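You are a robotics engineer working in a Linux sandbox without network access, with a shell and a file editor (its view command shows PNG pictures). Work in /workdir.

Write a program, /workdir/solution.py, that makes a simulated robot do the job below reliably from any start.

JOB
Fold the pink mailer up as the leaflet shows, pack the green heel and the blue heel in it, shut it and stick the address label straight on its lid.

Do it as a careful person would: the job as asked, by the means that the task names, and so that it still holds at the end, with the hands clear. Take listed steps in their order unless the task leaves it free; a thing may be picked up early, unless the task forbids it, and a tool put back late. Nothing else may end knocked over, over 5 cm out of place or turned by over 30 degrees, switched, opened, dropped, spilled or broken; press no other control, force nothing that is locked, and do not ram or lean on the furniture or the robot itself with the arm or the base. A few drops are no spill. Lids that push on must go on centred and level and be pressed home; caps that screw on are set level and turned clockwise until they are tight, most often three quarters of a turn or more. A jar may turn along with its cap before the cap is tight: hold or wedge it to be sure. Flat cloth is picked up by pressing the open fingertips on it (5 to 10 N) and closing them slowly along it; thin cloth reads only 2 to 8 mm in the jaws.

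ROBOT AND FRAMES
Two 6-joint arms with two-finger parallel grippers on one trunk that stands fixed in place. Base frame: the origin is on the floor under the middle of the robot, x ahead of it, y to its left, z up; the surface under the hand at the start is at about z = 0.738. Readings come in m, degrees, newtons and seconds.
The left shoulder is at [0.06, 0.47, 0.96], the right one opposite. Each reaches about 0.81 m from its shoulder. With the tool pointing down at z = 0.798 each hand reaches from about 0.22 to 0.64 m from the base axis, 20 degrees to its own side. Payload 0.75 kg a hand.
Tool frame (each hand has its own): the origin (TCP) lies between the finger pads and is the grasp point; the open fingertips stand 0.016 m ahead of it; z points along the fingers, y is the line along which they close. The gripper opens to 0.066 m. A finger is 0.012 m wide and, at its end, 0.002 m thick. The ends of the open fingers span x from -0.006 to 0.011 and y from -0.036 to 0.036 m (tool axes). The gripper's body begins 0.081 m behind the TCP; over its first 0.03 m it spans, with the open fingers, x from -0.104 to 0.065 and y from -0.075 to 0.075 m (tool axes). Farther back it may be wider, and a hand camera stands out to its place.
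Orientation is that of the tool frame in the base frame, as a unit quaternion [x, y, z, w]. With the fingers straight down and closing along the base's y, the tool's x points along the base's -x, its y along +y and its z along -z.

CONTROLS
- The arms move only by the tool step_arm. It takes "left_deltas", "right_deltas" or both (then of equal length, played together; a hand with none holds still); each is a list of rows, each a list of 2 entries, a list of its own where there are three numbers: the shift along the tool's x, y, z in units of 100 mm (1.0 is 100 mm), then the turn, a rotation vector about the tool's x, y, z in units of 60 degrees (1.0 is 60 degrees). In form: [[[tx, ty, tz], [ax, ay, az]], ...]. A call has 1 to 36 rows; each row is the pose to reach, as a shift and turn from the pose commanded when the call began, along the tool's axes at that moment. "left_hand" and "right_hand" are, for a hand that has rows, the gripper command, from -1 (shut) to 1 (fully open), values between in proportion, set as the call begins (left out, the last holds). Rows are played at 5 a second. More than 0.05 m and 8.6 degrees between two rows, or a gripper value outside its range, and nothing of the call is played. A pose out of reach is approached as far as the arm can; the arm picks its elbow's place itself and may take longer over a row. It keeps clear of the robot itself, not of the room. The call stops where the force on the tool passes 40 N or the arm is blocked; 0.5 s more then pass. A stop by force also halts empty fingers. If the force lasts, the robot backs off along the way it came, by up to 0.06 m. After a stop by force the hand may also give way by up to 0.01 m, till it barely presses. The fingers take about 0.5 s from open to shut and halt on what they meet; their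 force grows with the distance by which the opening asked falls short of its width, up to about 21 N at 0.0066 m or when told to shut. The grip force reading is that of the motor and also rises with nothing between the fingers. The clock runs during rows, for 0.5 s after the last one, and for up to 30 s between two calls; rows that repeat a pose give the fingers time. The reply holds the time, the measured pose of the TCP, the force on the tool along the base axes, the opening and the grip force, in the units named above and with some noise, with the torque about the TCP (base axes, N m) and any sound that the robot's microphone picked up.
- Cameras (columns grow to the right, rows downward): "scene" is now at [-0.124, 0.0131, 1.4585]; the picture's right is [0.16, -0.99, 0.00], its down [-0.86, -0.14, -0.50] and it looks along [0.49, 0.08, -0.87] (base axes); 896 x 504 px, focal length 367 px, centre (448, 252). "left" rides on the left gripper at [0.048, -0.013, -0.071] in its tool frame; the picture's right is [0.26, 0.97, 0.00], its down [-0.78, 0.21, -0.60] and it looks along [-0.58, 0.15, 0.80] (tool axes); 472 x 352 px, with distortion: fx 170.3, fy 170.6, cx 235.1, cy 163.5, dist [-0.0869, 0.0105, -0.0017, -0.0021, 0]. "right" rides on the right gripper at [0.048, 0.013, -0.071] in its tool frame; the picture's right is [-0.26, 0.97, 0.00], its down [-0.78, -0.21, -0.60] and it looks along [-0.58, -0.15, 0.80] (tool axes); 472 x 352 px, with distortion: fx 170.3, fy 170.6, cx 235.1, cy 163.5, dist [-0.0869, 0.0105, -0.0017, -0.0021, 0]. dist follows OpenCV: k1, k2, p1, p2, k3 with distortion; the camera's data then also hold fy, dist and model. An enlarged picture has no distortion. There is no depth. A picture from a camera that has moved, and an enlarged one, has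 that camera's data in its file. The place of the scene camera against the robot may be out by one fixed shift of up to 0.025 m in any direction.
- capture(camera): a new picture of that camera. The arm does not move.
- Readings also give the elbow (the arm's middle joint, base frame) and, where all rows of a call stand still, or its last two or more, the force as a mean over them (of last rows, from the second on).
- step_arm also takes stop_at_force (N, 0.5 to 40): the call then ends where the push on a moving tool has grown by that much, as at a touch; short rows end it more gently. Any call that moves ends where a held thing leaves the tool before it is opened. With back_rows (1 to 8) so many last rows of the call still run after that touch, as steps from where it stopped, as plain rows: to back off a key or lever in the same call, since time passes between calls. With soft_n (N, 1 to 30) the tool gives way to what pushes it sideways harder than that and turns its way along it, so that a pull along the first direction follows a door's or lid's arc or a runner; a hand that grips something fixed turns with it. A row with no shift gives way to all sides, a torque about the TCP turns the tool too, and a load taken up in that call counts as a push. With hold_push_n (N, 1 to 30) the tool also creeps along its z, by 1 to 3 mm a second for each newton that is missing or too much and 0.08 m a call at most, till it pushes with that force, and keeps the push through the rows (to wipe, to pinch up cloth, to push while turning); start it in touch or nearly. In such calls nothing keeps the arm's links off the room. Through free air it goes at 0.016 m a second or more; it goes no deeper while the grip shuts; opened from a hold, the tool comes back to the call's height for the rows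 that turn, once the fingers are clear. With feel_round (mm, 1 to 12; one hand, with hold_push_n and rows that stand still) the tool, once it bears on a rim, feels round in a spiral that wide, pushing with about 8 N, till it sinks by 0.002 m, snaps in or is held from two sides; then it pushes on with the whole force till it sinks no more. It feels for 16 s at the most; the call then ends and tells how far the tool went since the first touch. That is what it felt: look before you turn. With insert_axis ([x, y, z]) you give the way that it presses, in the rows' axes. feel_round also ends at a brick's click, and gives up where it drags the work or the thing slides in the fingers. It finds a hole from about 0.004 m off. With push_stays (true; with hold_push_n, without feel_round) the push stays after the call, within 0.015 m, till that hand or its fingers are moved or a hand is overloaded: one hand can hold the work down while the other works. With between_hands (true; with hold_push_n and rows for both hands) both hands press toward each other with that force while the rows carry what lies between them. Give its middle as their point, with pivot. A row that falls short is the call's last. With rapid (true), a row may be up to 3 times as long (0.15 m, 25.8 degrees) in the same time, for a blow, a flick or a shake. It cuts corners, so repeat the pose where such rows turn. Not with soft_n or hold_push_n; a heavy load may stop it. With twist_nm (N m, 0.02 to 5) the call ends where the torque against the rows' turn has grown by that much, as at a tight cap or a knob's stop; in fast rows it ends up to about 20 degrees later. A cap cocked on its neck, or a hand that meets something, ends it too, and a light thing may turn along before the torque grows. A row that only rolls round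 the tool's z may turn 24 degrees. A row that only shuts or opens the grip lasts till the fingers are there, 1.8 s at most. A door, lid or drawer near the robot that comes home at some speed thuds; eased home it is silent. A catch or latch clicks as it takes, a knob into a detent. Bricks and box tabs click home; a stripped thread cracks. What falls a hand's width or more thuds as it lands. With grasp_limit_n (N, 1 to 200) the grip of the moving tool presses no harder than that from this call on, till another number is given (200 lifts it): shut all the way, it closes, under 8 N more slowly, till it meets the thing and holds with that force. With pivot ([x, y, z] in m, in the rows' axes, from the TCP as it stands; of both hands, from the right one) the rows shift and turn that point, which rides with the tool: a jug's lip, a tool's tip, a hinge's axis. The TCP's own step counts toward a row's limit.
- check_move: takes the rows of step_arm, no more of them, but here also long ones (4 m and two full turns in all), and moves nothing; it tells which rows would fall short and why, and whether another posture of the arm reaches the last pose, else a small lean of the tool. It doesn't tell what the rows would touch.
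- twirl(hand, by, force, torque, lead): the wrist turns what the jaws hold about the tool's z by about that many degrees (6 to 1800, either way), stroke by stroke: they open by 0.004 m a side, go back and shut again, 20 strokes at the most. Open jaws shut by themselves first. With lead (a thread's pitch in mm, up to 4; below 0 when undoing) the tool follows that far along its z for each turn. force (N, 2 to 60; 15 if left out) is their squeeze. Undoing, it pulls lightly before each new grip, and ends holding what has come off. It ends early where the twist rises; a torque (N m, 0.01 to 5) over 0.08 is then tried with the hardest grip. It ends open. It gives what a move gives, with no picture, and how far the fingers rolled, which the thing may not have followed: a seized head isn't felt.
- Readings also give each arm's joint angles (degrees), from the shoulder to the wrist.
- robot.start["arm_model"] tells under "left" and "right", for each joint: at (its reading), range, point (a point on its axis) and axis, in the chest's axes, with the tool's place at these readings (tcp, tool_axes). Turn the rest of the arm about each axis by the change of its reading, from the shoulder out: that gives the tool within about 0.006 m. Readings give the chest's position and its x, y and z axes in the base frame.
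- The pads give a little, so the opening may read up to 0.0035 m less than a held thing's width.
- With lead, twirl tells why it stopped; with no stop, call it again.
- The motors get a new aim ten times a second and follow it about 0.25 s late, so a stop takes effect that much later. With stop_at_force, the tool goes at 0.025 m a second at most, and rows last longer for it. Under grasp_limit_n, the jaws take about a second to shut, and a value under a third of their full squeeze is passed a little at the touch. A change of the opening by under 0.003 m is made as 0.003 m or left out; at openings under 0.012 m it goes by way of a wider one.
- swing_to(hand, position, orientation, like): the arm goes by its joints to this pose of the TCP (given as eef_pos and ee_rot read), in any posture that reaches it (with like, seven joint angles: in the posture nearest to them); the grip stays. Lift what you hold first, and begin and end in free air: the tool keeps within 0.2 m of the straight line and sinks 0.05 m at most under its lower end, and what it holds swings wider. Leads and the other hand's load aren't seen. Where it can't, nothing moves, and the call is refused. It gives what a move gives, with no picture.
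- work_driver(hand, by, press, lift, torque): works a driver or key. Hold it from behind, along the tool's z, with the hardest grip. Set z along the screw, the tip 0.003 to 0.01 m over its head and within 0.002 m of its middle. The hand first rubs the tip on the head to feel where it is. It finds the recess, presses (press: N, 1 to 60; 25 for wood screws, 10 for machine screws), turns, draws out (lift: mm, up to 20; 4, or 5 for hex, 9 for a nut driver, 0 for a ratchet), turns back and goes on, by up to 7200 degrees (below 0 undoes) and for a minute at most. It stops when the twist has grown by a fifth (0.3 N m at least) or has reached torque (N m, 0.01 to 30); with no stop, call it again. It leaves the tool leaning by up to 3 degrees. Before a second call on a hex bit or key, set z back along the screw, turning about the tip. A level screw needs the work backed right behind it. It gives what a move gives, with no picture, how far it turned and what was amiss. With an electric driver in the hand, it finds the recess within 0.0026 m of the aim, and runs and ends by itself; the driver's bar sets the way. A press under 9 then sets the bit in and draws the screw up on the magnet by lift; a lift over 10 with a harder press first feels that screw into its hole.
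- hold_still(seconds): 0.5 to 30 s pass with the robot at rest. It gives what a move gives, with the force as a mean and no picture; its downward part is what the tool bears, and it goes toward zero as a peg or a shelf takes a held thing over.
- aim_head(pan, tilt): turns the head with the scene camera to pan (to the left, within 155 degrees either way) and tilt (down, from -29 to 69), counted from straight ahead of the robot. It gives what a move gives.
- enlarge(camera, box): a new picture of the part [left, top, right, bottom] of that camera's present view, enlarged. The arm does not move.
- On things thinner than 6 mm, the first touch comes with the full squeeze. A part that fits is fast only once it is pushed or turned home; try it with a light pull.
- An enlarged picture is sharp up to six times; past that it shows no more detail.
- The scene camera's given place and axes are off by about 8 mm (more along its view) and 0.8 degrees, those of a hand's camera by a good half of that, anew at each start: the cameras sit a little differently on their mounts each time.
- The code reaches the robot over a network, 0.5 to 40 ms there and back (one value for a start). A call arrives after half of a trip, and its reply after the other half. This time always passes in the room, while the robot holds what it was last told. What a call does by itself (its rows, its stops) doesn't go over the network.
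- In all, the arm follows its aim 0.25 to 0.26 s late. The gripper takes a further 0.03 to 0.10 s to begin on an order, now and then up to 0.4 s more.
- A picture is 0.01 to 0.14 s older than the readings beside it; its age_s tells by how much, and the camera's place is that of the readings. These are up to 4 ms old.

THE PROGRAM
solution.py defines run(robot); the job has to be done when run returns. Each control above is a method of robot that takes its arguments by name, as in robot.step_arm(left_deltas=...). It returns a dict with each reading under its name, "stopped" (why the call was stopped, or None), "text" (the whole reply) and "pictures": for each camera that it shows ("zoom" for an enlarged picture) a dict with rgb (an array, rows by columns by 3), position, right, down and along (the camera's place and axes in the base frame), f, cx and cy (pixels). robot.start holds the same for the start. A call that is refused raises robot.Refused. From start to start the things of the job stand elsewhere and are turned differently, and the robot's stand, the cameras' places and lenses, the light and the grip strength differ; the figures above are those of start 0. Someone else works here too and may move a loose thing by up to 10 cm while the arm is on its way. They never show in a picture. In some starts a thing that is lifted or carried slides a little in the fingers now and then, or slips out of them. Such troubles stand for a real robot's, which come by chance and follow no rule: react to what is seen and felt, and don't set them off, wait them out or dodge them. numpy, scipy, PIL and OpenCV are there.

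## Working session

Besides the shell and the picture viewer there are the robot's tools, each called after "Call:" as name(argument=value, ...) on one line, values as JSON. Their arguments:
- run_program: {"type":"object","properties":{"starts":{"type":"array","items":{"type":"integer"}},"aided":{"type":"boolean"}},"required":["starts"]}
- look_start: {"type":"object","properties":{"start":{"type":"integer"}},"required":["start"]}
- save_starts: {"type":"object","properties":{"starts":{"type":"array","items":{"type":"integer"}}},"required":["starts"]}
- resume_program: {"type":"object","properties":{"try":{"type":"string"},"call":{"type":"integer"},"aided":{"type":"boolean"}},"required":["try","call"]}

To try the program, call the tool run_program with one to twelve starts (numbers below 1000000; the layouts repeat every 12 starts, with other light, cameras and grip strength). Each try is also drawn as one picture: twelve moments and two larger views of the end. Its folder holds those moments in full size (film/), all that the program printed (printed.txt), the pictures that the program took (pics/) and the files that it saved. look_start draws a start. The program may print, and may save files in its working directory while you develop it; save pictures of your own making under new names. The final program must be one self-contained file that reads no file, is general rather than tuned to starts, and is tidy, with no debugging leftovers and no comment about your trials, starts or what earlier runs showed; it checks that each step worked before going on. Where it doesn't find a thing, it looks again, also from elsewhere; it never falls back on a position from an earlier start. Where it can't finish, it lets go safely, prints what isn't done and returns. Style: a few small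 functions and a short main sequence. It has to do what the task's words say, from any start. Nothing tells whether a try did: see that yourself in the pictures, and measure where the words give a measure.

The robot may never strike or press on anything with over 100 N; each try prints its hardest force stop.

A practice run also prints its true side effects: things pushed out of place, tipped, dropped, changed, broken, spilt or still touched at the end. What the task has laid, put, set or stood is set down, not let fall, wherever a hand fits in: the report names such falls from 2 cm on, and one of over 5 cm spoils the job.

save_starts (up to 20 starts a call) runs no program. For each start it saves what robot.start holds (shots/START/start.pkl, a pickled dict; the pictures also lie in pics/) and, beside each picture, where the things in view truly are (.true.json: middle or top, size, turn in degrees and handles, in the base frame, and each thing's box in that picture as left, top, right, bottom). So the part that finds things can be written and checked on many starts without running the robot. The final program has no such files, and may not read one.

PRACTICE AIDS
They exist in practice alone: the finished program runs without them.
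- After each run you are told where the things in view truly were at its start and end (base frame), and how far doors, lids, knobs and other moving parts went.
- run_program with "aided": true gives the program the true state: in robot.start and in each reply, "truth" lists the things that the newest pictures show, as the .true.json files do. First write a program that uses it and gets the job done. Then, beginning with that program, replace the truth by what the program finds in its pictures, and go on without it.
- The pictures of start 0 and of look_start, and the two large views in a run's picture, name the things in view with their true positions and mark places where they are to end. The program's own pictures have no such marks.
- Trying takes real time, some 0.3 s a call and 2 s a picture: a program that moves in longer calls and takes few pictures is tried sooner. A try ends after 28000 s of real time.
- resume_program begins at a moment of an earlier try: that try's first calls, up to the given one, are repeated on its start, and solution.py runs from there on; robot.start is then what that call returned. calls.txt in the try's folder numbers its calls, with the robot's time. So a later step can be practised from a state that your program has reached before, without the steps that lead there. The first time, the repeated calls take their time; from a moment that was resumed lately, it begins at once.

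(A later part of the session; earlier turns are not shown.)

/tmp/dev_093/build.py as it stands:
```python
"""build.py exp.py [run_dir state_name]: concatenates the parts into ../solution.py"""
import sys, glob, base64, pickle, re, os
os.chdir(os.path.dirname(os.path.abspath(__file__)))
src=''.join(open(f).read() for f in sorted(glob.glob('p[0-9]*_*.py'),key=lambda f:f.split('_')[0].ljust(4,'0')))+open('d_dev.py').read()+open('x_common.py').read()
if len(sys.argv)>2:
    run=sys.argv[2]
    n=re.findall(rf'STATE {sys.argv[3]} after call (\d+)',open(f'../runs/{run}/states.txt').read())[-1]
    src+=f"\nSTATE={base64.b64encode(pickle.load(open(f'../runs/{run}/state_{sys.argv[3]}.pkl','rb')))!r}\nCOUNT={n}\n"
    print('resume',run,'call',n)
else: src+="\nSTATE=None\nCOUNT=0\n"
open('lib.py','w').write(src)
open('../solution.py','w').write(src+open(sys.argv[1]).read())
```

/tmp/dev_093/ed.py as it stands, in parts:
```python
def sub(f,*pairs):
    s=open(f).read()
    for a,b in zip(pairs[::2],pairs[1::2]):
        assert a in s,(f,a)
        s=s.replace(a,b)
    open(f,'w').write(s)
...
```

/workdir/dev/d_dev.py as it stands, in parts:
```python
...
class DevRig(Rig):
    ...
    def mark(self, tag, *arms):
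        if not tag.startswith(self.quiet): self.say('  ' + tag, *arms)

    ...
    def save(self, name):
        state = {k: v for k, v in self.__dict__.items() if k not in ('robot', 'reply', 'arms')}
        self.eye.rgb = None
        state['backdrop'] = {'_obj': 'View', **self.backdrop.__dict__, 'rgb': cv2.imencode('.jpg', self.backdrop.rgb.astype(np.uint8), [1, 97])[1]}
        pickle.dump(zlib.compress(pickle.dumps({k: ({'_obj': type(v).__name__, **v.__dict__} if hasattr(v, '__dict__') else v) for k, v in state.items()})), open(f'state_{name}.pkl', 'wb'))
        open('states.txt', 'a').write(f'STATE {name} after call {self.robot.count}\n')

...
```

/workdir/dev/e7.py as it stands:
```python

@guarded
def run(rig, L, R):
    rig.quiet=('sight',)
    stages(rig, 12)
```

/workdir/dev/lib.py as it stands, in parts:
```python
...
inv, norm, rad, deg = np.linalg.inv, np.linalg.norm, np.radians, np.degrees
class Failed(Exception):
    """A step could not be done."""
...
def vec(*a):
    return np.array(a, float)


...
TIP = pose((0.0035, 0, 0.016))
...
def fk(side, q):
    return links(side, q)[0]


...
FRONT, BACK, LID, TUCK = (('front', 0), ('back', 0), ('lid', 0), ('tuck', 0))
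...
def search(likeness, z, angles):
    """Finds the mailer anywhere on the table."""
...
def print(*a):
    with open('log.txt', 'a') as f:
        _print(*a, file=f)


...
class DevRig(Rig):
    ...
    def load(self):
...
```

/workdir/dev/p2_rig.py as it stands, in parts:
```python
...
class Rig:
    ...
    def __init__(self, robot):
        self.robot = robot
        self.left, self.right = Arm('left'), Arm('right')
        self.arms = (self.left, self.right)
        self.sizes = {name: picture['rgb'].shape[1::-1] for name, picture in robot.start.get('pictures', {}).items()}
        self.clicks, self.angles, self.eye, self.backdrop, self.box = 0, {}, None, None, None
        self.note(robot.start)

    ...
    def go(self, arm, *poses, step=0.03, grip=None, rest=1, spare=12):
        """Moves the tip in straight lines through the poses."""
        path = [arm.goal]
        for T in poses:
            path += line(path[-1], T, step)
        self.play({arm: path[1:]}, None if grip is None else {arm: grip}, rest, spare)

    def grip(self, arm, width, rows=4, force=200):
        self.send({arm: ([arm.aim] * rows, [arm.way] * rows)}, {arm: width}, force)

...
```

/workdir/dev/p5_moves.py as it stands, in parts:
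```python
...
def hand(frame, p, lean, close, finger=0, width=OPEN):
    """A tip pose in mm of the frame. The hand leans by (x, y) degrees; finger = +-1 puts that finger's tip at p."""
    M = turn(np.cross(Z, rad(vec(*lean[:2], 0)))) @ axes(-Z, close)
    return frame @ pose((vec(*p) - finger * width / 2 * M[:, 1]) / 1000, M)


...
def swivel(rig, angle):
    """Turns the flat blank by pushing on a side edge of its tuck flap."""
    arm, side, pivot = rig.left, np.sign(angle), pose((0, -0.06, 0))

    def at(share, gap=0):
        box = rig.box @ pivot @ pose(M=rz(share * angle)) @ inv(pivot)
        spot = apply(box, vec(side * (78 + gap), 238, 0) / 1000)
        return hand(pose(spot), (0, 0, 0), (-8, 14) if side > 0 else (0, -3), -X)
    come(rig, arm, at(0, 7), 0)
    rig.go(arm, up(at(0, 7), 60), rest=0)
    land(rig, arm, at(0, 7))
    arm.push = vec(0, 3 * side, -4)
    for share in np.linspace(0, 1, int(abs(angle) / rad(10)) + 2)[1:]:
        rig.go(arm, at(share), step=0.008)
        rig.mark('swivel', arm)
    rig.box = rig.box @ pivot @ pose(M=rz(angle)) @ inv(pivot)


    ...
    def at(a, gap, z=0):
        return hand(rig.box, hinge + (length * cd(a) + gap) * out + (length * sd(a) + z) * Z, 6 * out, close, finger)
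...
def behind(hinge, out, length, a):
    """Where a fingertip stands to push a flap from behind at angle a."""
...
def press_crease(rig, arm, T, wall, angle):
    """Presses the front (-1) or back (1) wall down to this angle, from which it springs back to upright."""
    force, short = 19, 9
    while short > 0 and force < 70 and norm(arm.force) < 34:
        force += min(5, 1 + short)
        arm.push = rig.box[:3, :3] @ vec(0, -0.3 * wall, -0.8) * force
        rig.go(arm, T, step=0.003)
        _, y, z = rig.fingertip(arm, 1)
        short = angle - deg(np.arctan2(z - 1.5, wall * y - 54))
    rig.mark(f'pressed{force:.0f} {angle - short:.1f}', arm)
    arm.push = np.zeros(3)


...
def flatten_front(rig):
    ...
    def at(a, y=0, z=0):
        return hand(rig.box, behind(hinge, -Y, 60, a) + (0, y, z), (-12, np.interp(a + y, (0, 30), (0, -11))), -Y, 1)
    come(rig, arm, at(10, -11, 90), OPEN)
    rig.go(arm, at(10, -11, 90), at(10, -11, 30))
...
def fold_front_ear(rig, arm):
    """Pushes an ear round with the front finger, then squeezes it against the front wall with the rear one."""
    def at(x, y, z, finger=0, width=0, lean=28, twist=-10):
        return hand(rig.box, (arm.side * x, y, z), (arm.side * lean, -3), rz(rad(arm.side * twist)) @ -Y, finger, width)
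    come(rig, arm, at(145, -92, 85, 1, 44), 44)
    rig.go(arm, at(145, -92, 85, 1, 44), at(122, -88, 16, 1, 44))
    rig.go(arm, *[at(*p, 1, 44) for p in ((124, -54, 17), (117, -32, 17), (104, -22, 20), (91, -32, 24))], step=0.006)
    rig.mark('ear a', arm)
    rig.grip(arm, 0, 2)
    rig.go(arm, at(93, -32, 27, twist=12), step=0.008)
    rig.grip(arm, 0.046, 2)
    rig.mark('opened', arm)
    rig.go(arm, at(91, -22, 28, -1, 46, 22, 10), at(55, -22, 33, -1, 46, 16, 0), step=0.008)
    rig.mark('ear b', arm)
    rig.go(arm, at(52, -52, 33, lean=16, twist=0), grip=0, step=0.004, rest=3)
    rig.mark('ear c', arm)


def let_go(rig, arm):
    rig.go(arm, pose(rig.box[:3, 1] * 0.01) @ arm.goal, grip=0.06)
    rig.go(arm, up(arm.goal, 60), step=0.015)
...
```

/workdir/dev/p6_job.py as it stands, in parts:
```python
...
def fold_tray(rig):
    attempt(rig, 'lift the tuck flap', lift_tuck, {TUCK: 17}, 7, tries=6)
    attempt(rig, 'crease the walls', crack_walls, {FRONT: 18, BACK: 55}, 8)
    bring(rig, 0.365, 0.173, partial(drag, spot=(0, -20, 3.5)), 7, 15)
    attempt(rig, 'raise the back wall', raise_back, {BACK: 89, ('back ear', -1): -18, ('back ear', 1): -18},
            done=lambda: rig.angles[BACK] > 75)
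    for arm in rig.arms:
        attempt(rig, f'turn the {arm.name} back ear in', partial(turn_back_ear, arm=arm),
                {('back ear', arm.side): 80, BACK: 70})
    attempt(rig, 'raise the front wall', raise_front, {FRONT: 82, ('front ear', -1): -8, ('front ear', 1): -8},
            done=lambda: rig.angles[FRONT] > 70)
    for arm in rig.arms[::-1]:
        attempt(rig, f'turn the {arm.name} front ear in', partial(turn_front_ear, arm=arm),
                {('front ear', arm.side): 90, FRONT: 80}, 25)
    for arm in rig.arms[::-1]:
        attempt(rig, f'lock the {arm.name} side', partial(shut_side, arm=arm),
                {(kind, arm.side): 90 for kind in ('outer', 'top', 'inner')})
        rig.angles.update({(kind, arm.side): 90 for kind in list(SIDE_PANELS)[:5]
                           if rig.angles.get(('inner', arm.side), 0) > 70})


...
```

Call:
run_program(starts=[92,93], aided=true)

```text
start 92: the program ran to its end; ended at 583 s after 326 calls; force stops 0; side effects: none; picture: runs/127_start92/film.png
truly, at the start (base frame, m): pink mailer middle [0.306, 0.218, 0.738], turned -85.0 degrees; green heel middle [0.341, 0.497, 0.746], turned -90.0 degrees; pink mailer inside top [0.31, 0.218, 0.739], turned -85.0 degrees; blue heel middle [0.249, 0.503, 0.746], turned -23.0 degrees; address label middle [0.41, -0.137, 0.812], turned -108.0 degrees; pink mailer right inner wall middle [0.323, 0.033, 0.738], turned to 0.0 degrees (shut 90.0, open 0.0); pink mailer right wall top middle [0.32, 0.066, 0.738], turned to 0.0 degrees (shut 90.0, open 0.0); pink mailer right outer wall middle [0.317, 0.099, 0.738], turned to -0.0 degrees (shut 90.0, open 0.0); pink mailer right front ear middle [0.233, 0.102, 0.738], turned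 to -0.0 degrees (shut 90.0, open 0.0); pink mailer right back ear middle [0.399, 0.117, 0.738], turned to 0.0 degrees (shut 90.0, open 0.0); label feeder middle [0.455, -0.152, 0.774], turned -108.0 degrees; pink mailer front wall middle [0.222, 0.21, 0.738], turned to 0.0 degrees (shut 90.0, open 0.0); pink mailer left inner wall middle [0.289, 0.403, 0.738], turned to 0.0 degrees (shut 90.0, open 0.0); pink mailer right lid wing middle [0.482, 0.135, 0.738], turned to 0.0 degrees (shut 90.0, open 0.0); pink mailer left wall top middle [0.292, 0.37, 0.738], turned to 0.0 degrees (shut 90.0, open 0.0); pink mailer back wall middle [0.39, 0.226, 0.738], turned to -0.0 degrees (shut 90.0, open 0.0)
truly, at the end (base frame, m): pink mailer middle [0.372, 0.175, 0.738], turned -94.0 degrees; green heel middle [0.341, 0.497, 0.746], turned -90.0 degrees; pink mailer inside top [0.376, 0.175, 0.739], turned -94.0 degrees; blue heel middle [0.249, 0.503, 0.746], turned -23.0 degrees; address label middle [0.41, -0.137, 0.812], turned -108.0 degrees; pink mailer right lid wing middle [0.46, 0.07, 0.844], turned to 1.4 degrees (shut 90.0, open 0.0); pink mailer right inner wall middle [0.36, -0.01, 0.738], turned to 0.2 degrees (shut 90.0, open 0.0); pink mailer right wall top middle [0.363, 0.023, 0.738], turned to -0.2 degrees (shut 90.0, open 0.0); pink mailer left inner wall middle [0.384, 0.361, 0.738], turned to 0.3 degrees (shut 90.0, open 0.0); pink mailer left front ear middle [0.341, 0.262, 0.771], turned to 91.3 degrees (shut 90.0, open 0.0); pink mailer right back ear middle [0.409, 0.084, 0.773], turned to 80.8 degrees (shut 90.0, open 0.0); pink mailer left wall top middle [0.382, 0.328, 0.738], turned to -0.3 degrees (shut 90.0, open 0.0); pink mailer right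 front ear middle [0.331, 0.094, 0.771], turned to 91.7 degrees (shut 90.0, open 0.0); pink mailer right outer wall middle [0.365, 0.057, 0.738], turned to -0.0 degrees (shut 90.0, open 0.0); pink mailer left outer wall middle [0.379, 0.294, 0.738], turned to 0.3 degrees (shut 90.0, open 0.0); pink mailer left lid wing middle [0.473, 0.269, 0.844], turned to 0.1 degrees (shut 90.0, open 0.0)
truly, parts that move: pink mailer right inner wall turns from 90 (shut) to 0 (open) degrees: 0 at the start, 0 to 0.8 on the way, 0.2 at the end; pink mailer right wall top turns from 90 (shut) to 0 (open) degrees: 0 at the start, -0.4 to 2.4 on the way, -0.2 at the end; pink mailer right outer wall turns from 90 (shut) to 0 (open) degrees: -0 at the start, -1.9 to 2.5 on the way, -0 at the end; pink mailer right front ear turns from 90 (shut) to 0 (open) degrees: -0 at the start, -39.2 to 172 on the way, 91.7 at the end; pink mailer right back ear turns from 90 (shut) to 0 (open) degrees: 0 at the start, -39.3 to 157.4 on the way, 80.8 at the end; pink mailer front wall turns from 90 (shut) to 0 (open) degrees: 0 at the start, 0 to 152.1 on the way, 79.2 at the end; pink mailer left inner wall turns from 90 (shut) to 0 (open) degrees: 0 at the start, 0 to 0.4 on the way, 0.3 at the end; pink mailer right lid wing turns from 90 (shut) to 0 (open) degrees: 0 at the start, 0 to 1.5 on the way, 1.4 at the end

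start 93: the program ran to its end; ended at 638 s after 366 calls; force stops 1, the hardest at 42 N; side effects: none; picture: runs/127_start93/film.png
truly, at the start (base frame, m): pink mailer middle [0.273, 0.095, 0.748], turned -54.0 degrees; green heel middle [0.329, 0.494, 0.756], turned 84.0 degrees; pink mailer inside top [0.276, 0.098, 0.749], turned -54.0 degrees; blue heel middle [0.386, 0.374, 0.756], turned 122.0 degrees; address label middle [0.488, -0.182, 0.822], turned -100.0 degrees; pink mailer right outer wall middle [0.343, -0.001, 0.748], turned to -0.0 degrees (shut 90.0, open 0.0); pink mailer right front ear middle [0.27, -0.041, 0.748], turned to -0.0 degrees (shut 90.0, open 0.0); pink mailer right wall top middle [0.363, -0.028, 0.748], turned to 0.0 degrees (shut 90.0, open 0.0); pink mailer front wall middle [0.205, 0.046, 0.748], turned to 0.0 degrees (shut 90.0, open 0.0); pink mailer right inner wall middle [0.382, -0.055, 0.748], turned to 0.0 degrees (shut 90.0, open 0.0); pink mailer right back ear middle [0.404, 0.056, 0.748], turned to 0.0 degrees (shut 90.0, open 0.0); pink mailer back wall middle [0.342, 0.145, 0.748], turned to -0.0 degrees (shut 90.0, open 0.0); pink mailer left lid wing middle [0.35, 0.274, 0.748], turned to 0.0 degrees (shut 90.0, open 0.0); pink mailer left outer wall middle [0.203, 0.192, 0.748], turned to -0.0 degrees (shut 90.0, open 0.0); pink mailer right lid wing middle [0.467, 0.114, 0.748], turned to 0.0 degrees (shut 90.0, open 0.0); pink mailer lid middle [0.409, 0.194, 0.748], turned to -0.0 degrees (shut 90.0, open 0.0)
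truly, at the end (base frame, m): pink mailer middle [0.37, 0.179, 0.748], turned -92.0 degrees; green heel middle [0.329, 0.494, 0.756], turned 84.0 degrees; pink mailer inside top [0.374, 0.179, 0.749], turned -92.0 degrees; blue heel middle [0.456, 0.501, 0.756], turned -179.0 degrees; address label middle [0.488, -0.182, 0.822], turned -100.0 degrees; pink mailer right lid wing middle [0.458, 0.076, 0.855], turned to 1.0 degrees (shut 90.0, open 0.0); pink mailer right inner wall middle [0.363, -0.007, 0.748], turned to 0.2 degrees (shut 90.0, open 0.0); pink mailer left front ear middle [0.33, 0.281, 0.78], turned to 47.9 degrees (shut 90.0, open 0.0); pink mailer right wall top middle [0.364, 0.026, 0.748], turned to -0.2 degrees (shut 90.0, open 0.0); pink mailer left inner wall middle [0.377, 0.365, 0.748], turned to 0.3 degrees (shut 90.0, open 0.0); pink mailer right front ear middle [0.326, 0.085, 0.781], turned to 63.7 degrees (shut 90.0, open 0.0); pink mailer right back ear middle [0.408, 0.089, 0.783], turned to 81.0 degrees (shut 90.0, open 0.0); pink mailer left wall top middle [0.375, 0.332, 0.748], turned to -0.3 degrees (shut 90.0, open 0.0); pink mailer right outer wall middle [0.365, 0.06, 0.748], turned to 0.0 degrees (shut 90.0, open 0.0); pink mailer left lid wing middle [0.466, 0.275, 0.855], turned to 1.4 degrees (shut 90.0, open 0.0); pink mailer left outer wall middle [0.374, 0.298, 0.748], turned to 0.1 degrees (shut 90.0, open 0.0)
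truly, parts that move: pink mailer right outer wall turns from 90 (shut) to 0 (open) degrees: -0 at the start, -2.6 to 2.5 on the way, 0 at the end; pink mailer right front ear turns from 90 (shut) to 0 (open) degrees: -0 at the start, -16.1 to 91 on the way, 63.7 at the end; pink mailer right wall top turns from 90 (shut) to 0 (open) degrees: 0 at the start, -0.4 to 3 on the way, -0.2 at the end; pink mailer front wall turns from 90 (shut) to 0 (open) degrees: 0 at the start, 0 to 145.6 on the way, 76 at the end; pink mailer right inner wall turns from 90 (shut) to 0 (open) degrees: 0 at the start, 0 to 0.4 on the way, 0.2 at the end; pink mailer right back ear turns from 90 (shut) to 0 (open) degrees: 0 at the start, -46 to 158.5 on the way, 81 at the end; pink mailer back wall turns from 90 (shut) to 0 (open) degrees: -0 at the start, -0 to 153.7 on the way, 69.9 at the end; pink mailer left lid wing turns from 90 (shut) to 0 (open) degrees: 0 at the start, 0 to 1.5 on the way, 1.4 at the end
```

```bash
cd /workdir/runs; d=$(ls -d 1*_start92 | tail -1); grep -v "leg\|arc" $d/log.txt | cut -c1-210; echo; d=$(ls -d 1*_start93 | tail -1); sed -n '1,/== 3/p' $d/log.txt | cut -c1-170
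```

```text
  blank 0.99 | 
  misfits [0.4 0.4 0.7 0.3 0.2 1.4 1.5 0.3 0.6 0.9 0.2 0.4 0.7 0.4 0.7 0.5 0.3 1. ] | 
  blank 0.99 | 
  z 0.7366 moved 0.0000 | 
gauge 1.4 1.5 -0.2 z 0.1
== 0 survey ok, call 49, t 81
== 1 move the green heel aside ok, call 50, t 81
== 2 move the blue heel aside ok, call 51, t 81
 look s8 0s cover 0.97 moved -0.5 0.5 0.0 err -0.5 0.5 -0.0 
   ~ box moved 18.6 -12.9 -0.3 call 62 l(23,52,3)
   ~ box moved 15.6 -13.9 0.1 call 65 l(40,36,3)
   ~ box moved 18.8 -17.5 0.2 call 66 l(60,18,3)
   ~ box moved 19.1 -16.7 0.1 call 67 l(80,0,3)
 look s9 0s cover 1.00 moved -7.0 9.0 0.0 err -0.9 1.5 0.0 
  landed3 | l (-85,238,1) m(0,0,1) F(-1,-2,7) w0.0 g25.8 |  | off 0.8 -1.4 -0.0
   ~ box moved 6.7 -1.4 -5.0 call 76 l(-49,245,1)
  swivel | l (-49,245,1) m(2,1,1) F(-7,-7,5) w0.0 g25.3 |  | off 7.5 -2.8 -5.0
 look s10 0s cover 1.00 moved 1.5 -1.5 0.0 err -1.0 0.9 -0.0 
   ~ box moved 3.6 -8.6 -0.2 call 90 l(6,60,3)
 look s11 0s cover 1.00 moved 0.0 -2.0 -0.5 err -0.9 1.1 -0.1 
== 3 place the mailer ok, call 95, t 153
  landed7 | l (18,248,4) m(2,2,1) F(-3,-5,4) w66.0 g0.2 |  | off 1.0 -0.9 0.3
  edge | l (20,241,5) m(4,-2,1) F(5,20,-4) w64.6 g7.6 | r (26,125,6) m(0,-1,-1) F(5,-16,32) w66.0 g0.1 |  | off 1.0 -0.9 0.3
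 look s12 0s cover 1.00 moved 0.0 0.0 0.0 err -1.3 1.4 -0.2 T21
== 4 lift the tuck flap ok, call 130, t 212
  pinch | l (50,226,35) m(0,0,4) F(-9,-11,2) w1.9 g33.5 | T76 | off 1.0 -1.9 0.5
  carry | l (53,121,186) m(3,-2,2) F(-6,-6,-3) w1.8 g33.2 | B62 L4 T30 rt2 | off 0.2 0.3 -0.3
   ~ box moved 0.9 7.7 0.4 call 152 r(201,36,149)
   ~ box moved -44.6 113.9 0.6 call 153 l(53,136,183)
  carry | l (53,136,183) m(3,0,5) F(-7,-9,-2) w1.8 g32.6 | B61 L3 T28 | off 2.5 9.3 0.2
 look s13 0s cover 0.99 moved 2.0 9.5 0.0 err -0.5 0.2 -0.2 B64
  carry | l (51,63,236) m(1,2,2) F(-7,-6,-3) w1.8 g33.2 | F21 B59 T25 ro2 | off -0.1 -3.2 0.0 t21
   ~ box moved 0.8 8.4 -0.3 call 168 r(60,-75,57)
   ~ box moved 2.0 20.8 -0.8 call 169 l(55,125,190)
  carry | l (55,125,190) m(5,1,10) F(-5,-5,3) w1.9 g32.7 | F21 B68 L4 T35 | off 2.7 26.0 -1.1
 look s14 1s cover 0.99 moved 2.5 25.0 -1.5 err -0.3 1.0 -0.3 F21 B60 T14/7
== 5 crease the walls ok, call 174, t 297
   ~ box moved 1.1 -23.0 -1.7 call 182 l(-2,-50,3)
 look s15 0s cover 0.99 moved 2.5 1.5 -1.5 err 0.6 0.8 -0.2 
== 6 place the mailer ok, call 188, t 320
  pressed49 151.2 | l (0,11,25) m(0,1,0) F(2,13,15) w0.0 g26.1 | F21 B152 lbe-39 rbe-39 | off -0.3 -3.0 0.7
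 look s16 1s cover 1.00 moved -0.5 -4.0 0.7 err -0.9 0.1 -0.2 B88 lbe-16 rbe-16
== 7 raise the back wall ok, call 214, t 365
  ear35 | l (-123,12,15) m(-2,3,0) F(-1,6,-3) w56.2 g0.9 | lbe29 rbe-16 | off 0.7 -0.0 0.2
  ear95 | l (-83,-10,19) m(-1,1,0) F(-1,4,-4) w56.0 g0.2 | rbe-16 | off 0.7 -0.0 0.2
  ear140 | l (-53,-1,21) m(-2,-1,-1) F(-3,-3,2) w56.0 g0.0 | F21 B77 lbe129 rbe-16 | off 0.9 -0.0 0.2
  ear175 | l (-41,22,22) m(-2,0,-2) F(-2,-4,2) w55.9 g0.0 | F21 B70 lbe159 rbe-16 | off 0.9 -0.0 0.2
 look s17 0s cover 0.99 moved -2.0 1.5 0.0 err -0.1 0.5 -0.1 B72 lbe82
== 8 turn the left back ear in ok, call 236, t 400
  ear35 | r (124,11,14) m(3,2,-2) F(-6,7,-4) w56.3 g0.9 | lbe81 rbe27 | off 0.0 -0.3 0.0
  ear95 | r (82,-10,18) m(0,1,-1) F(7,-3,3) w56.2 g0.0 | lbe81 rbe93 | off 0.0 -0.3 0.0
  ear140 | r (52,0,24) m(0,0,1) F(6,-2,3) w56.0 g0.1 | F21 B75 lbe81 rbe132 | off -0.1 -0.4 -0.1
  ear175 | r (38,20,23) m(0,-1,0) F(8,-3,4) w56.0 g0.1 | F21 B68 lbe81 rbe157 | off -0.1 -0.4 -0.1
 look s18 0s cover 0.99 moved -0.5 0.0 0.0 err -0.6 0.6 -0.2 B70 rbe82
== 9 turn the right back ear in ok, call 259, t 454
  front up | l (45,1,47) m(1,-4,-2) F(-4,-8,2) w66.0 g0.5 | F121 B68 lbe81 rbe81 | off -0.1 0.4 -0.0
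   ~ box moved 0.7 4.0 -1.0 call 276 l(41,17,33)
  pressed36 152.4 | l (41,20,29) m(-3,-1,-4) F(-4,-12,20) w66.0 g0.4 | F152 B68 lfe-39 lbe81 rfe-39 rbe81 | off 0.6 4.4 -1.0
 look s19 1s cover 0.99 moved -1.0 4.5 -1.0 err -0.4 0.4 -0.1 F83 lfe-14 rfe-18
== 10 raise the front wall ok, call 284, t 502
  ear a | r (96,-9,23) m(1,2,0) F(10,-4,1) w44.0 g0.1 | F86 lfe-16 lbe81 rbe81 | off 0.4 -0.4 0.1
  opened | r (95,-32,22) m(2,0,-5) F(-4,2,-2) w46.0 g0.1 | F86 lfe-16 lbe81 rbe81 | off 0.5 0.1 0.2
  ear b | r (55,-44,33) m(1,1,1) F(13,-4,2) w46.1 g0.6 | F79 B68 lfe-16 lbe81 rfe130 rbe81 | off 0.3 0.0 0.1
  ear c | r (54,-50,34) m(2,2,1) F(16,-5,4) w7.0 g33.2 | B68 lfe-16 lbe81 rfe172 rbe81 | off 0.3 0.9 0.3
 look s20 0s cover 0.98 moved 0.5 1.0 0.3 err 0.2 0.1 -0.0 F82 rfe90
== 11 turn the right front ear in ok, call 304, t 541
  ear a | l (-97,-10,22) m(-3,0,-2) F(-2,5,-4) w44.0 g0.0 | lfe85 lbe81 rbe81 | off -0.4 0.1 0.2
  opened | l (-95,-32,26) m(-2,0,-1) F(-1,-2,0) w45.8 g0.1 | F86 lbe81 rbe81 | off -0.4 0.1 0.2
  ear b | l (-56,-43,31) m(-1,2,-1) F(-4,-3,1) w45.8 g0.4 | F81 B68 lfe132 lbe81 rbe81 | off -0.3 0.0 0.2
  ear c | l (-54,-48,34) m(-2,4,1) F(0,8,-3) w6.5 g33.0 | B69 lfe172 lbe81 rbe81 | off -0.4 3.9 -0.5 t1
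 look s21 0s cover 0.98 moved -0.5 4.0 -0.8 err 0.2 0.2 0.0 F76 lfe92
== 12 turn the left front ear in ok, call 326, t 583

  blank 0.99 | 
  misfits [1.2 0.5 0.7 1.2 0.8 0.9 0.7 1.1 0.5 0.7 0.4 0.3 0.5 0.4 0.3 0.4 0.4 0.6] | 
  blank 0.99 | 
  z 0.7482 moved 0.0001 | 
gauge 1.8 3.0 -0.1 z 1.7
== 0 survey ok, call 49, t 87
== 1 move the green heel aside ok, call 50, t 87
  heel seen [array([-4.,  0.]), array([-2., -2.])] |  | off 0.1 0.2 0.0
  pinch | l (-161,253,7) m(-1,-1,0) F(-1,-1,9) w44.8 g32.9 |  | off 0.1 0.2 0.0
  placed | l (-222,384,9) m(-2,-1,2) F(-2,-3,7) w44.8 g33.3 |  | off 0.6 0.3 0.2
 look s11 0s cover 1.00 moved 0.5 0.5 -0.0 err 0.5 0.5 -0.0 
== 2 move the blue heel aside ok, call 70, t 120
 look s13 0s cover 1.00 moved -0.0 0.0 -0.0 err 0.5 0.5 -0.0 
   ~ box moved -19.2 8.9 0.7 call 80 l(-33,82,4)
  leg | l (-33,82,4) m(-5,3,0) F(7,0,3) w65.9 g0.6 |  | off -19.4 8.6 0.8
   ~ box moved -23.1 4.2 0.3 call 84 l(-60,87,3)
  leg | l (-60,87,3) m(-4,-1,0) F(9,-1,6) w65.9 g0.5 |  | off -43.6 13.0 1.1
 look s14 0s cover 1.00 moved 12.5 -3.5 1.0 err 1.0 0.6 -0.1 
  landed3 | l (-86,237,2) m(-1,-1,2) F(-1,-1,17) w0.0 g25.7 |  | off -1.0 -0.6 0.1
   ! stopped in row 5 (left hand): the force on the tool passed its limit at 42 N (the readings are from after the stop); the commanded pose is now the mea
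   ~ box moved 3.0 0.6 -2.6 call 97 l(-71,238,2)
Trouble: stopped in row 5 (left hand): the force on the tool passed its limit at 42 N (the readings are from after the stop); the commanded pose is now the measured one
 look s15 0s cover 1.00 moved 3.0 -0.0 -2.5 err 1.0 0.1 0.0 
  landed5 | l (-86,236,2) m(-1,-2,2) F(-2,-1,21) w0.0 g0.0 |  | off -1.0 -0.1 -0.0
   ~ box moved 12.3 -2.0 -7.7 call 111 l(-35,244,2)
  swivel | l (-35,244,2) m(-2,-2,2) F(-9,-3,7) w0.0 g0.0 |  | off 11.3 -2.1 -7.7
   ~ box moved 11.5 -1.8 -7.9 call 112 l(11,246,2)
  swivel | l (11,246,2) m(-3,-2,2) F(-10,-2,7) w0.0 g0.0 |  | off 22.5 -5.5 -15.6
   ~ box moved 11.8 -2.3 -8.4 call 113 l(58,239,2)
  swivel | l (58,239,2) m(-1,-3,2) F(-9,-2,5) w0.0 g0.1 |  | off 33.2 -10.8 -23.9
   ~ box moved 12.6 -2.3 -8.1 call 114 l(104,226,2)
  swivel | l (104,226,2) m(1,-4,2) F(-9,-3,4) w0.0 g0.1 |  | off 43.8 -18.1 -32.1
 look s16 0s cover 1.00 moved 12.5 -0.5 1.8 err -0.1 0.2 -0.2 
   ~ box moved -20.6 -15.4 0.5 call 126 l(-25,54,4)
  leg | l (-25,54,4) m(-4,-2,0) F(8,5,3) w65.9 g0.1 |  | off -20.2 -15.3 0.6
   ~ box moved -17.0 -12.1 0.3 call 130 l(-44,40,3)
  leg | l (-44,40,3) m(-3,-2,0) F(8,5,11) w65.9 g0.1 |  | off -38.2 -28.6 1.0
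 look s17 0s cover 1.00 moved 2.0 0.0 0.5 err -0.4 0.6 -0.3 
== 3 place the mailer ok, call 135, t 214
```

```bash
cd /workdir/runs; sed -n '/== 9/,$p' 127_start93/log.txt | cut -c1-210; grep -h "pressed.*F1[45]" 1[01]*/log.txt | cut -c1-150 | tail -50
```

```text
== 9 turn the right back ear in ok, call 296, t 508
  front up | l (47,3,47) m(3,-3,-3) F(-4,-7,2) w65.9 g0.7 | F124 B69 lbe82 rbe81 | off -0.7 0.0 0.3
   ~ box moved 1.0 4.0 -1.0 call 314 l(46,18,34)
  pressed24 145.9 | l (46,18,34) m(1,-4,1) F(-12,-20,26) w65.9 g1.0 | F146 B69 lfe-16 lbe82 rfe-16 rbe81 | off 0.2 4.0 -0.7
 look s25 1s cover 0.99 moved 0.0 4.5 -1.0 err 1.0 0.0 -0.1 F72 lfe-4 rfe-5
== 10 raise the front wall ok, call 318, t 552
  ear a | r (96,-8,23) m(1,2,0) F(10,-5,2) w43.7 g0.0 | F76 lfe-4 lbe82 rbe81 | off -1.0 0.3 0.2
  opened | r (94,-33,24) m(1,-1,-3) F(-5,2,-2) w46.2 g0.1 | F75 lfe-4 lbe82 rbe81 | off -1.0 0.4 0.2
  ear b | r (54,-44,33) m(-1,1,1) F(11,-4,1) w45.9 g0.0 | F76 B69 lfe-4 lbe82 rfe64 rbe81 | off -1.2 0.4 0.2
  ear c | r (53,-52,32) m(1,0,-1) F(17,-6,1) w1.9 g32.8 | B70 lfe-4 lbe82 rfe64 rbe81 | off -1.2 2.5 0.8
 look s26 0s cover 0.99 moved 0.0 2.5 0.5 err 1.0 -0.0 -0.3 F72 rfe66
== 11 turn the right front ear in ok, call 340, t 593
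  ear a | l (-96,-12,23) m(-2,-1,0) F(0,5,-4) w44.0 g0.0 | F76 lbe82 rfe64 rbe81 | off -1.6 -0.1 0.4
  opened | l (-94,-32,27) m(-1,0,0) F(0,-1,1) w45.9 g0.1 | F74 lfe48 lbe82 rfe64 rbe81 | off -1.6 -0.1 0.4
  ear b | l (-54,-46,31) m(1,-1,-1) F(-2,-4,1) w45.9 g0.1 | F74 B70 lfe48 lbe82 rfe64 rbe81 | off -1.4 -0.1 0.4
  ear c | l (-54,-52,31) m(-2,0,-2) F(-2,4,-1) w1.9 g32.7 | F87 B70 lfe48 lbe82 rfe64 rbe81 | off -0.9 3.6 -0.5
 look s27 0s cover 0.99 moved -0.5 3.5 -0.8 err 1.5 -0.2 -0.2 F72 lfe90/48
== 12 turn the left front ear in ok, call 366, t 638
  pressed29 | l (40,18,31) m(-4,-2,-5) F(-4,-10,15) w65.9 g1.3 | F149 B68 lfe-30 lbe83 rfe-30 rbe81 | off -0.1 2.3 -0.5
  pressed27 146.9 | l (42,18,33) m(-2,-2,-1) F(-6,-13,20) w66.0 g1.0 | F147 B68 lfe-20 lbe84 rfe-20 rbe81 | off -0.5 5.7 -1.2
  pressed33 149.5 | l (42,19,31) m(-3,-2,-3) F(-2,-11,17) w66.0 g0.5 | F149 B69 lfe-27 lbe83 rfe-27 rbe80 | off -0.5 6.1 -1.2
  pressed31 149.1 | l (44,21,33) m(0,0,-1) F(-4,-11,19) w65.9 g1.7 | F148 B68 lfe-26 lbe83 rfe-26 rbe81 | off 0.1 7.4 -2.1
  pressed30 149.8 | l (42,18,31) m(-3,-3,-3) F(-1,-11,15) w66.0 g1.2 | F147 B71 lfe-24 lbe82 rfe-24 rbe83 | off 1.6 9.8 -3.1
  pressed31 149.1 | l (42,18,31) m(-3,-3,-3) F(-5,-13,21) w66.0 g0.2 | F149 B68 lfe-27 lbe82 rfe-27 rbe80 | off 0.2 5.3 -1.5
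  pressed33 149.7 | l (43,20,32) m(-2,-1,-2) F(-4,-12,20) w66.0 g1.0 | F150 B68 lfe-32 lbe82 rfe-32 rbe81 | off 0.9 2.4 -0.6
  pressed27 149.3 | l (41,18,31) m(-3,-3,-3) F(-4,-12,18) w66.0 g0.4 | F146 B70 lfe-18 lbe81 rfe-18 rbe81 | off 0.2 9.9 -2.4
  pressed34 151.1 | l (42,22,31) m(-2,1,-2) F(-1,-10,18) w66.0 g0.7 | F151 B69 lfe-34 lbe81 rfe-34 rbe81 | off 1.0 5.4 -1.7
  pressed38 151.2 | l (42,19,30) m(-2,-2,-4) F(-2,-12,20) w66.0 g1.0 | F152 B67 lfe-38 lbe84 rfe-38 rbe80 | off 0.8 4.4 -1.0
```

```bash
cd /workdir/runs; python3 - <<'EOF'
import pickle, glob, numpy as np, re, sys
sys.path.insert(0,'../dev')
from lib import fk, TIP
for d in sorted(glob.glob('111_*')+glob.glob('127_*')+glob.glob('109_*')):
    try: log=pickle.load(open(d+'/log.pkl','rb'))
    except Exception as e: continue
    out=[]
    for i,c in enumerate(log):
        if 'left' in c and len(c)==1:
            q,aim,way,cmd,off,F=c['left']; T=fk(-1,aim)@TIP
            zax=T[:3,2]
            # front-wall press: lean (-12,-11)
            if abs(np.degrees(np.arccos(-zax[2]))-16.3)<2.5 and T[2,3]<0.79 and zax[0]>0.1 and np.linalg.norm(F)>14: out.append(int(np.linalg.norm(F)))
    t=open(d+'/log.txt').read()
    m=re.search(r'pressed(\d+) [\d.]+ \|.*\| (F1\d\d).*\n(?:.*\n)*? look .* (F\d+\S* lfe.*)\n== 10',t)
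    print(d,out,m and m.groups())
EOF
grep -h "opened" 111_*/log.txt | cut -c1-100
```

```text
109_start48 [28, 24, 21, 19] ('33', 'F149', 'F78 lfe-8 rfe-8 rbe92/80')
109_start49 [26, 26, 21] ('31', 'F148', 'F78 lfe-8 rfe-8')
109_start50 [25, 22, 17, 18] ('30', 'F147', 'F80 lfe-5 rfe-8')
109_start51 [29, 26, 25] ('31', 'F149', 'F78 lfe-8 rfe-8')
109_start52 [29, 25, 22, 23] ('33', 'F150', 'F80 lfe-12 rfe-11')
109_start53 [26, 22] ('27', 'F146', 'F74 lfe-4 rfe-5')
111_start60 [28, 27, 24, 24, 23] None
111_start61 [27, 25, 22, 20, 18] None
111_start62 [28, 26, 25, 25, 23, 20] None
111_start63 [30, 25, 24, 21, 20] None
111_start64 [30, 26, 23, 25, 22, 20] None
111_start65 [30, 25, 26, 23] None
111_start66 [28, 27, 24, 23, 22] None
111_start67 [31, 26, 23, 22] None
111_start68 [32, 26, 25, 24, 24] None
111_start69 [29, 27, 23, 24, 23] None
111_start70 [33, 28, 25, 25, 23] None
111_start71 [29, 25, 25, 22, 22, 20, 19] None
127_start92 [32, 30, 26, 24, 24] ('36', 'F152', 'F83 lfe-14 rfe-18')
127_start93 [34] ('24', 'F146', 'F72 lfe-4 rfe-5')
  opened | r (96,-31,23) m(3,1,-4) F(-7,3,-3) w45.6 g0.1 | 
  opened | l (-94,-34,26) m(-1,-2,-1) F(1,4,-4) w46.1 g0.1 | 
  opened | r (95,-32,24) m(2,0,-3) F(-2,2,1) w45.8 g0.1 | 
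  opened | l (-94,-32,27) m(-1,0,0) F(0,4,-4) w46.2 g0.0 | 
  opened | r (95,-32,23) m(2,0,-4) F(-6,5,-3) w46.4 g0.0 | 
  opened | l (-95,-30,24) m(-2,2,-3) F(-1,1,0) w45.6 g0.1 | 
  opened | r (95,-33,23) m(2,-1,-4) F(-5,2,-3) w46.2 g0.1 | 
  opened | l (-94,-32,26) m(-1,0,-1) F(-1,-1,0) w45.9 g0.1 | 
  opened | r (95,-31,23) m(2,1,-4) F(-5,5,-4) w46.3 g0.0 | 
  opened | l (-94,-33,26) m(-1,-1,-1) F(0,5,-4) w46.0 g0.1 | 
  opened | r (96,-31,22) m(3,1,-5) F(-5,2,-4) w45.4 g0.0 | 
  opened | l (-96,-33,25) m(-3,-1,-2) F(0,-1,1) w45.4 g0.0 | 
  opened | r (95,-32,22) m(2,0,-5) F(-3,3,-4) w45.6 g0.0 | 
  opened | l (-95,-31,26) m(-2,1,-1) F(0,0,0) w46.2 g0.1 | 
  opened | r (95,-32,23) m(2,0,-4) F(-7,4,-2) w46.2 g0.0 | 
  opened | l (-93,-34,25) m(0,-2,-2) F(-1,2,-2) w45.5 g0.0 | 
  opened | r (96,-32,23) m(3,0,-4) F(-4,3,-3) w46.5 g0.0 | 
  opened | l (-94,-31,27) m(-1,1,0) F(-1,1,0) w45.9 g0.1 | 
  opened | r (95,-32,23) m(2,0,-4) F(-7,6,-4) w46.1 g0.1 | 
  opened | l (-94,-33,27) m(-1,-1,0) F(-2,-1,0) w46.1 g0.1 | 
  opened | r (96,-32,23) m(3,0,-4) F(-7,5,-4) w45.5 g0.0 | 
  opened | l (-93,-32,28) m(0,0,1) F(0,5,-4) w46.5 g0.0 | 
  opened | r (95,-33,23) m(2,-1,-4) F(-3,1,-4) w45.6 g0.1 | 
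  opened | l (-94,-32,26) m(-1,0,-1) F(0,3,-4) w45.6 g0.1 | 
```

```bash
cd /workdir/runs; for d in 110_* 111_* ; do grep -B1 "== 10 \|== 11 \|== 12 " $d/log.txt | grep look | sed 's/.*moved [^ ]* [^ ]* [^ ]* //' | tr '\n' '|'; grep -h "ear c" $d/log.txt | sed 's/.* w/w/' | cut -d' ' -f1 | tr '\n' ' '; echo; done; grep -h "landed" 111_*/log.txt 127*/log.txt | grep "(-\?8" | cut -c1-70
```

```text
err -0.5 -0.0 0.1 F81 lfe-11 rfe-13 rbe92/81|err -0.4 0.1 0.2 F80 rfe90|err -0.3 -0.2 0.0 F77 lfe91 rbe92/82|w7.4 w6.5 
 F82 lfe-14 rfe-13| F78 rfe90| F76 lfe93|w6.7 w6.7 
 F82 lfe-14 rfe-14| F80 rfe90| F77 lfe91|w6.5 w7.2 
 F84 lfe-16 rfe-18| F82 rfe90| F77 lfe92|w7.2 w6.8 
 F83 lfe-16 rfe-14| F83 rfe91| F78 lfe92|w7.1 w7.1 
 F84 lfe-18 rfe-18| F82 rfe90| F78 lfe92|w7.0 w7.0 
 F80 lfe-10 rfe-10| F78 rfe90| F76 lfe93|w7.0 w6.7 
 F84 lfe-14 rfe-14| F80 rfe90| F78 lfe91|w7.2 w7.0 
 F80 lfe-10 rfe-10| F80 rfe91| F77 lfe92|w7.3 w7.3 
 F83 lfe-16 rfe-18| F82 rfe90| F77 lfe91|w7.8 w6.7 
 F83 lfe-13 rfe-13| F80 rfe90| F77 lfe92|w7.0 w7.0 
 F82 lfe-14 rfe-14| F80 rfe90| F77 lfe92|w7.0 w6.6 
 F84 lfe-19 rfe-18| F82 rfe90| F77 lfe93|w7.1 w7.1 
  landed9 | l (-80,241,2) m(5,3,2) F(-1,0,3) w0.0 g23.5 | 
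  landed3 | l (-85,238,1) m(0,0,1) F(-4,-5,4) w0.0 g25.1 | 
  landed9 | l (87,241,2) m(2,3,2) F(0,1,5) w0.0 g23.3 | 
  landed3 | l (-83,240,1) m(2,2,1) F(-2,-3,2) w0.0 g25.2 | 
  landed3 | l (-84,239,1) m(1,1,1) F(-4,-2,5) w0.0 g16.3 | 
  landed3 | l (-87,237,1) m(-2,-1,1) F(-1,-2,8) w0.0 g25.6 | 
  landed5 | l (-84,241,1) m(1,3,1) F(-1,-1,2) w0.0 g18.6 | 
  landed3 | l (17,248,4) m(1,2,1) F(-8,-11,4) w65.5 g0.2 | 
  landed9 | l (-83,239,1) m(2,1,1) F(-3,0,10) w0.0 g21.3 | 
  landed9 | l (89,242,2) m(4,4,2) F(1,4,9) w0.0 g25.9 | 
  landed9 | l (85,240,4) m(0,2,4) F(0,-1,7) w0.0 g23.8 | 
  landed3 | l (-85,238,1) m(0,0,1) F(-1,-2,7) w0.0 g25.8 |  | off 0.8 
  landed3 | l (-86,237,2) m(-1,-1,2) F(-1,-1,17) w0.0 g25.7 |  | off -
  landed5 | l (-86,236,2) m(-1,-2,2) F(-2,-1,21) w0.0 g0.0 |  | off -1
```

```bash
cd /workdir/dev; python3 - <<'EOF'
from ed import *
sub('p5_moves.py',
"""    force, short = 19, 9
    while short > 0 and force < 70 and norm(arm.force) < 34:
        force += min(5, 1 + short)
""","""    force, short = 14, 9
    while short > 0 and force < 70:
        force += np.clip(min(1 + short, 35 - norm(arm.force)), 1, 5)
""",
"""        return hand(rig.box, behind(hinge, -Y, 60, a) + (0, y, z), (-12, np.interp(a + y, (0, 30), (0, -11))), -Y, 1)
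""","""        p = behind(hinge, -Y, np.interp(a, (90, 110), (60, 63)), a) + (0, y, z)
        return hand(rig.box, p, (-12, np.interp(a + y, (0, 30), (0, -11))), -Y, 1)
""",
"""    rig.grip(arm, 0.046, 2)
    rig.mark('opened', arm)
""","""    for width in (16, 32, 46):
        rig.go(arm, at(91, -24, 27, -1, width, twist=12), grip=width / 1000)
        rig.mark('opened', arm)
""",
"""    rig.mark('ear c', arm)
""","""    rig.mark('ear c', arm)
    if arm.width < 0.0045:
        raise Failed(f'the {arm.name} front ear has slipped away')
    rig.squeezed.add(arm)
""",
"arm.push = vec(0, 3 * side, -4)","arm.push = vec(0, 3 * side, 0.7 * max(arm.force[2] - 11, 0) - 4)")
sub('p2_rig.py',"        self.clicks, self.angles, self.eye, self.backdrop, self.box = 0, {}, None, None, None\n",
"        self.clicks, self.angles, self.squeezed = 0, {}, set()\n        self.eye = self.backdrop = self.box = None\n")
sub('p6_job.py',"rig.angles[FRONT] > 70","rig.angles[FRONT] > 75",
"{('front ear', arm.side): 90, FRONT: 80}, 25)","{('front ear', arm.side): 90, FRONT: 80}, done=lambda: arm in rig.squeezed)")
sub('d_dev.py',"if k not in ('robot', 'reply', 'arms')","if k not in ('robot', 'reply', 'arms', 'squeezed')")
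EOF
python3 build.py e7.py 127_start93 11
```

```text
resume 127_start93 call 318
```

Call:
resume_program(try="127_start93", call=318, aided=true)

```text
start 93: the program ran to its end; ended at 641 s after 54 calls; force stops 1, the hardest at 42 N; side effects: none; picture: runs/128_start93/film.png
truly, at the start (base frame, m): pink mailer middle [0.273, 0.095, 0.748], turned -54.0 degrees; green heel middle [0.329, 0.494, 0.756], turned 84.0 degrees; pink mailer inside top [0.276, 0.098, 0.749], turned -54.0 degrees; blue heel middle [0.386, 0.374, 0.756], turned 122.0 degrees; address label middle [0.488, -0.182, 0.822], turned -100.0 degrees; pink mailer right outer wall middle [0.343, -0.001, 0.748], turned to -0.0 degrees (shut 90.0, open 0.0); pink mailer right front ear middle [0.27, -0.041, 0.748], turned to -0.0 degrees (shut 90.0, open 0.0); pink mailer right wall top middle [0.363, -0.028, 0.748], turned to 0.0 degrees (shut 90.0, open 0.0); pink mailer front wall middle [0.205, 0.046, 0.748], turned to 0.0 degrees (shut 90.0, open 0.0); pink mailer right inner wall middle [0.382, -0.055, 0.748], turned to 0.0 degrees (shut 90.0, open 0.0); pink mailer right back ear middle [0.404, 0.056, 0.748], turned to 0.0 degrees (shut 90.0, open 0.0); pink mailer back wall middle [0.342, 0.145, 0.748], turned to -0.0 degrees (shut 90.0, open 0.0); pink mailer left lid wing middle [0.35, 0.274, 0.748], turned to 0.0 degrees (shut 90.0, open 0.0); pink mailer left outer wall middle [0.203, 0.192, 0.748], turned to -0.0 degrees (shut 90.0, open 0.0); pink mailer right lid wing middle [0.467, 0.114, 0.748], turned to 0.0 degrees (shut 90.0, open 0.0); pink mailer lid middle [0.409, 0.194, 0.748], turned to -0.0 degrees (shut 90.0, open 0.0)
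truly, at the end (base frame, m): pink mailer middle [0.365, 0.18, 0.748], turned -92.0 degrees; green heel middle [0.329, 0.494, 0.756], turned 84.0 degrees; pink mailer inside top [0.369, 0.18, 0.749], turned -92.0 degrees; blue heel middle [0.456, 0.501, 0.756], turned -179.0 degrees; address label middle [0.488, -0.182, 0.822], turned -100.0 degrees; pink mailer right lid wing middle [0.454, 0.077, 0.855], turned to 1.0 degrees (shut 90.0, open 0.0); pink mailer right inner wall middle [0.358, -0.006, 0.748], turned to 0.3 degrees (shut 90.0, open 0.0); pink mailer right wall top middle [0.359, 0.027, 0.748], turned to -0.3 degrees (shut 90.0, open 0.0); pink mailer left inner wall middle [0.371, 0.366, 0.748], turned to 0.4 degrees (shut 90.0, open 0.0); pink mailer right back ear middle [0.404, 0.09, 0.783], turned to 81.0 degrees (shut 90.0, open 0.0); pink mailer left front ear middle [0.33, 0.266, 0.782], turned to 89.4 degrees (shut 90.0, open 0.0); pink mailer left wall top middle [0.37, 0.333, 0.748], turned to -0.4 degrees (shut 90.0, open 0.0); pink mailer right front ear middle [0.324, 0.096, 0.782], turned to 90.0 degrees (shut 90.0, open 0.0); pink mailer right outer wall middle [0.361, 0.061, 0.748], turned to 0.0 degrees (shut 90.0, open 0.0); pink mailer left lid wing middle [0.461, 0.276, 0.855], turned to 1.4 degrees (shut 90.0, open 0.0); pink mailer left outer wall middle [0.369, 0.299, 0.748], turned to 0.1 degrees (shut 90.0, open 0.0)
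truly, parts that move: pink mailer right outer wall turns from 90 (shut) to 0 (open) degrees: -0 at the start, -2.6 to 2.5 on the way, 0 at the end; pink mailer right front ear turns from 90 (shut) to 0 (open) degrees: -0 at the start, -16.1 to 172 on the way, 90 at the end; pink mailer right wall top turns from 90 (shut) to 0 (open) degrees: 0 at the start, -0.4 to 3 on the way, -0.3 at the end; pink mailer front wall turns from 90 (shut) to 0 (open) degrees: 0 at the start, 0 to 145.6 on the way, 76.1 at the end; pink mailer right inner wall turns from 90 (shut) to 0 (open) degrees: 0 at the start, 0 to 0.4 on the way, 0.3 at the end; pink mailer right back ear turns from 90 (shut) to 0 (open) degrees: 0 at the start, -46 to 158.5 on the way, 81 at the end; pink mailer back wall turns from 90 (shut) to 0 (open) degrees: -0 at the start, -0 to 153.7 on the way, 69.6 at the end; pink mailer left lid wing turns from 90 (shut) to 0 (open) degrees: 0 at the start, 0 to 1.5 on the way, 1.4 at the end
```

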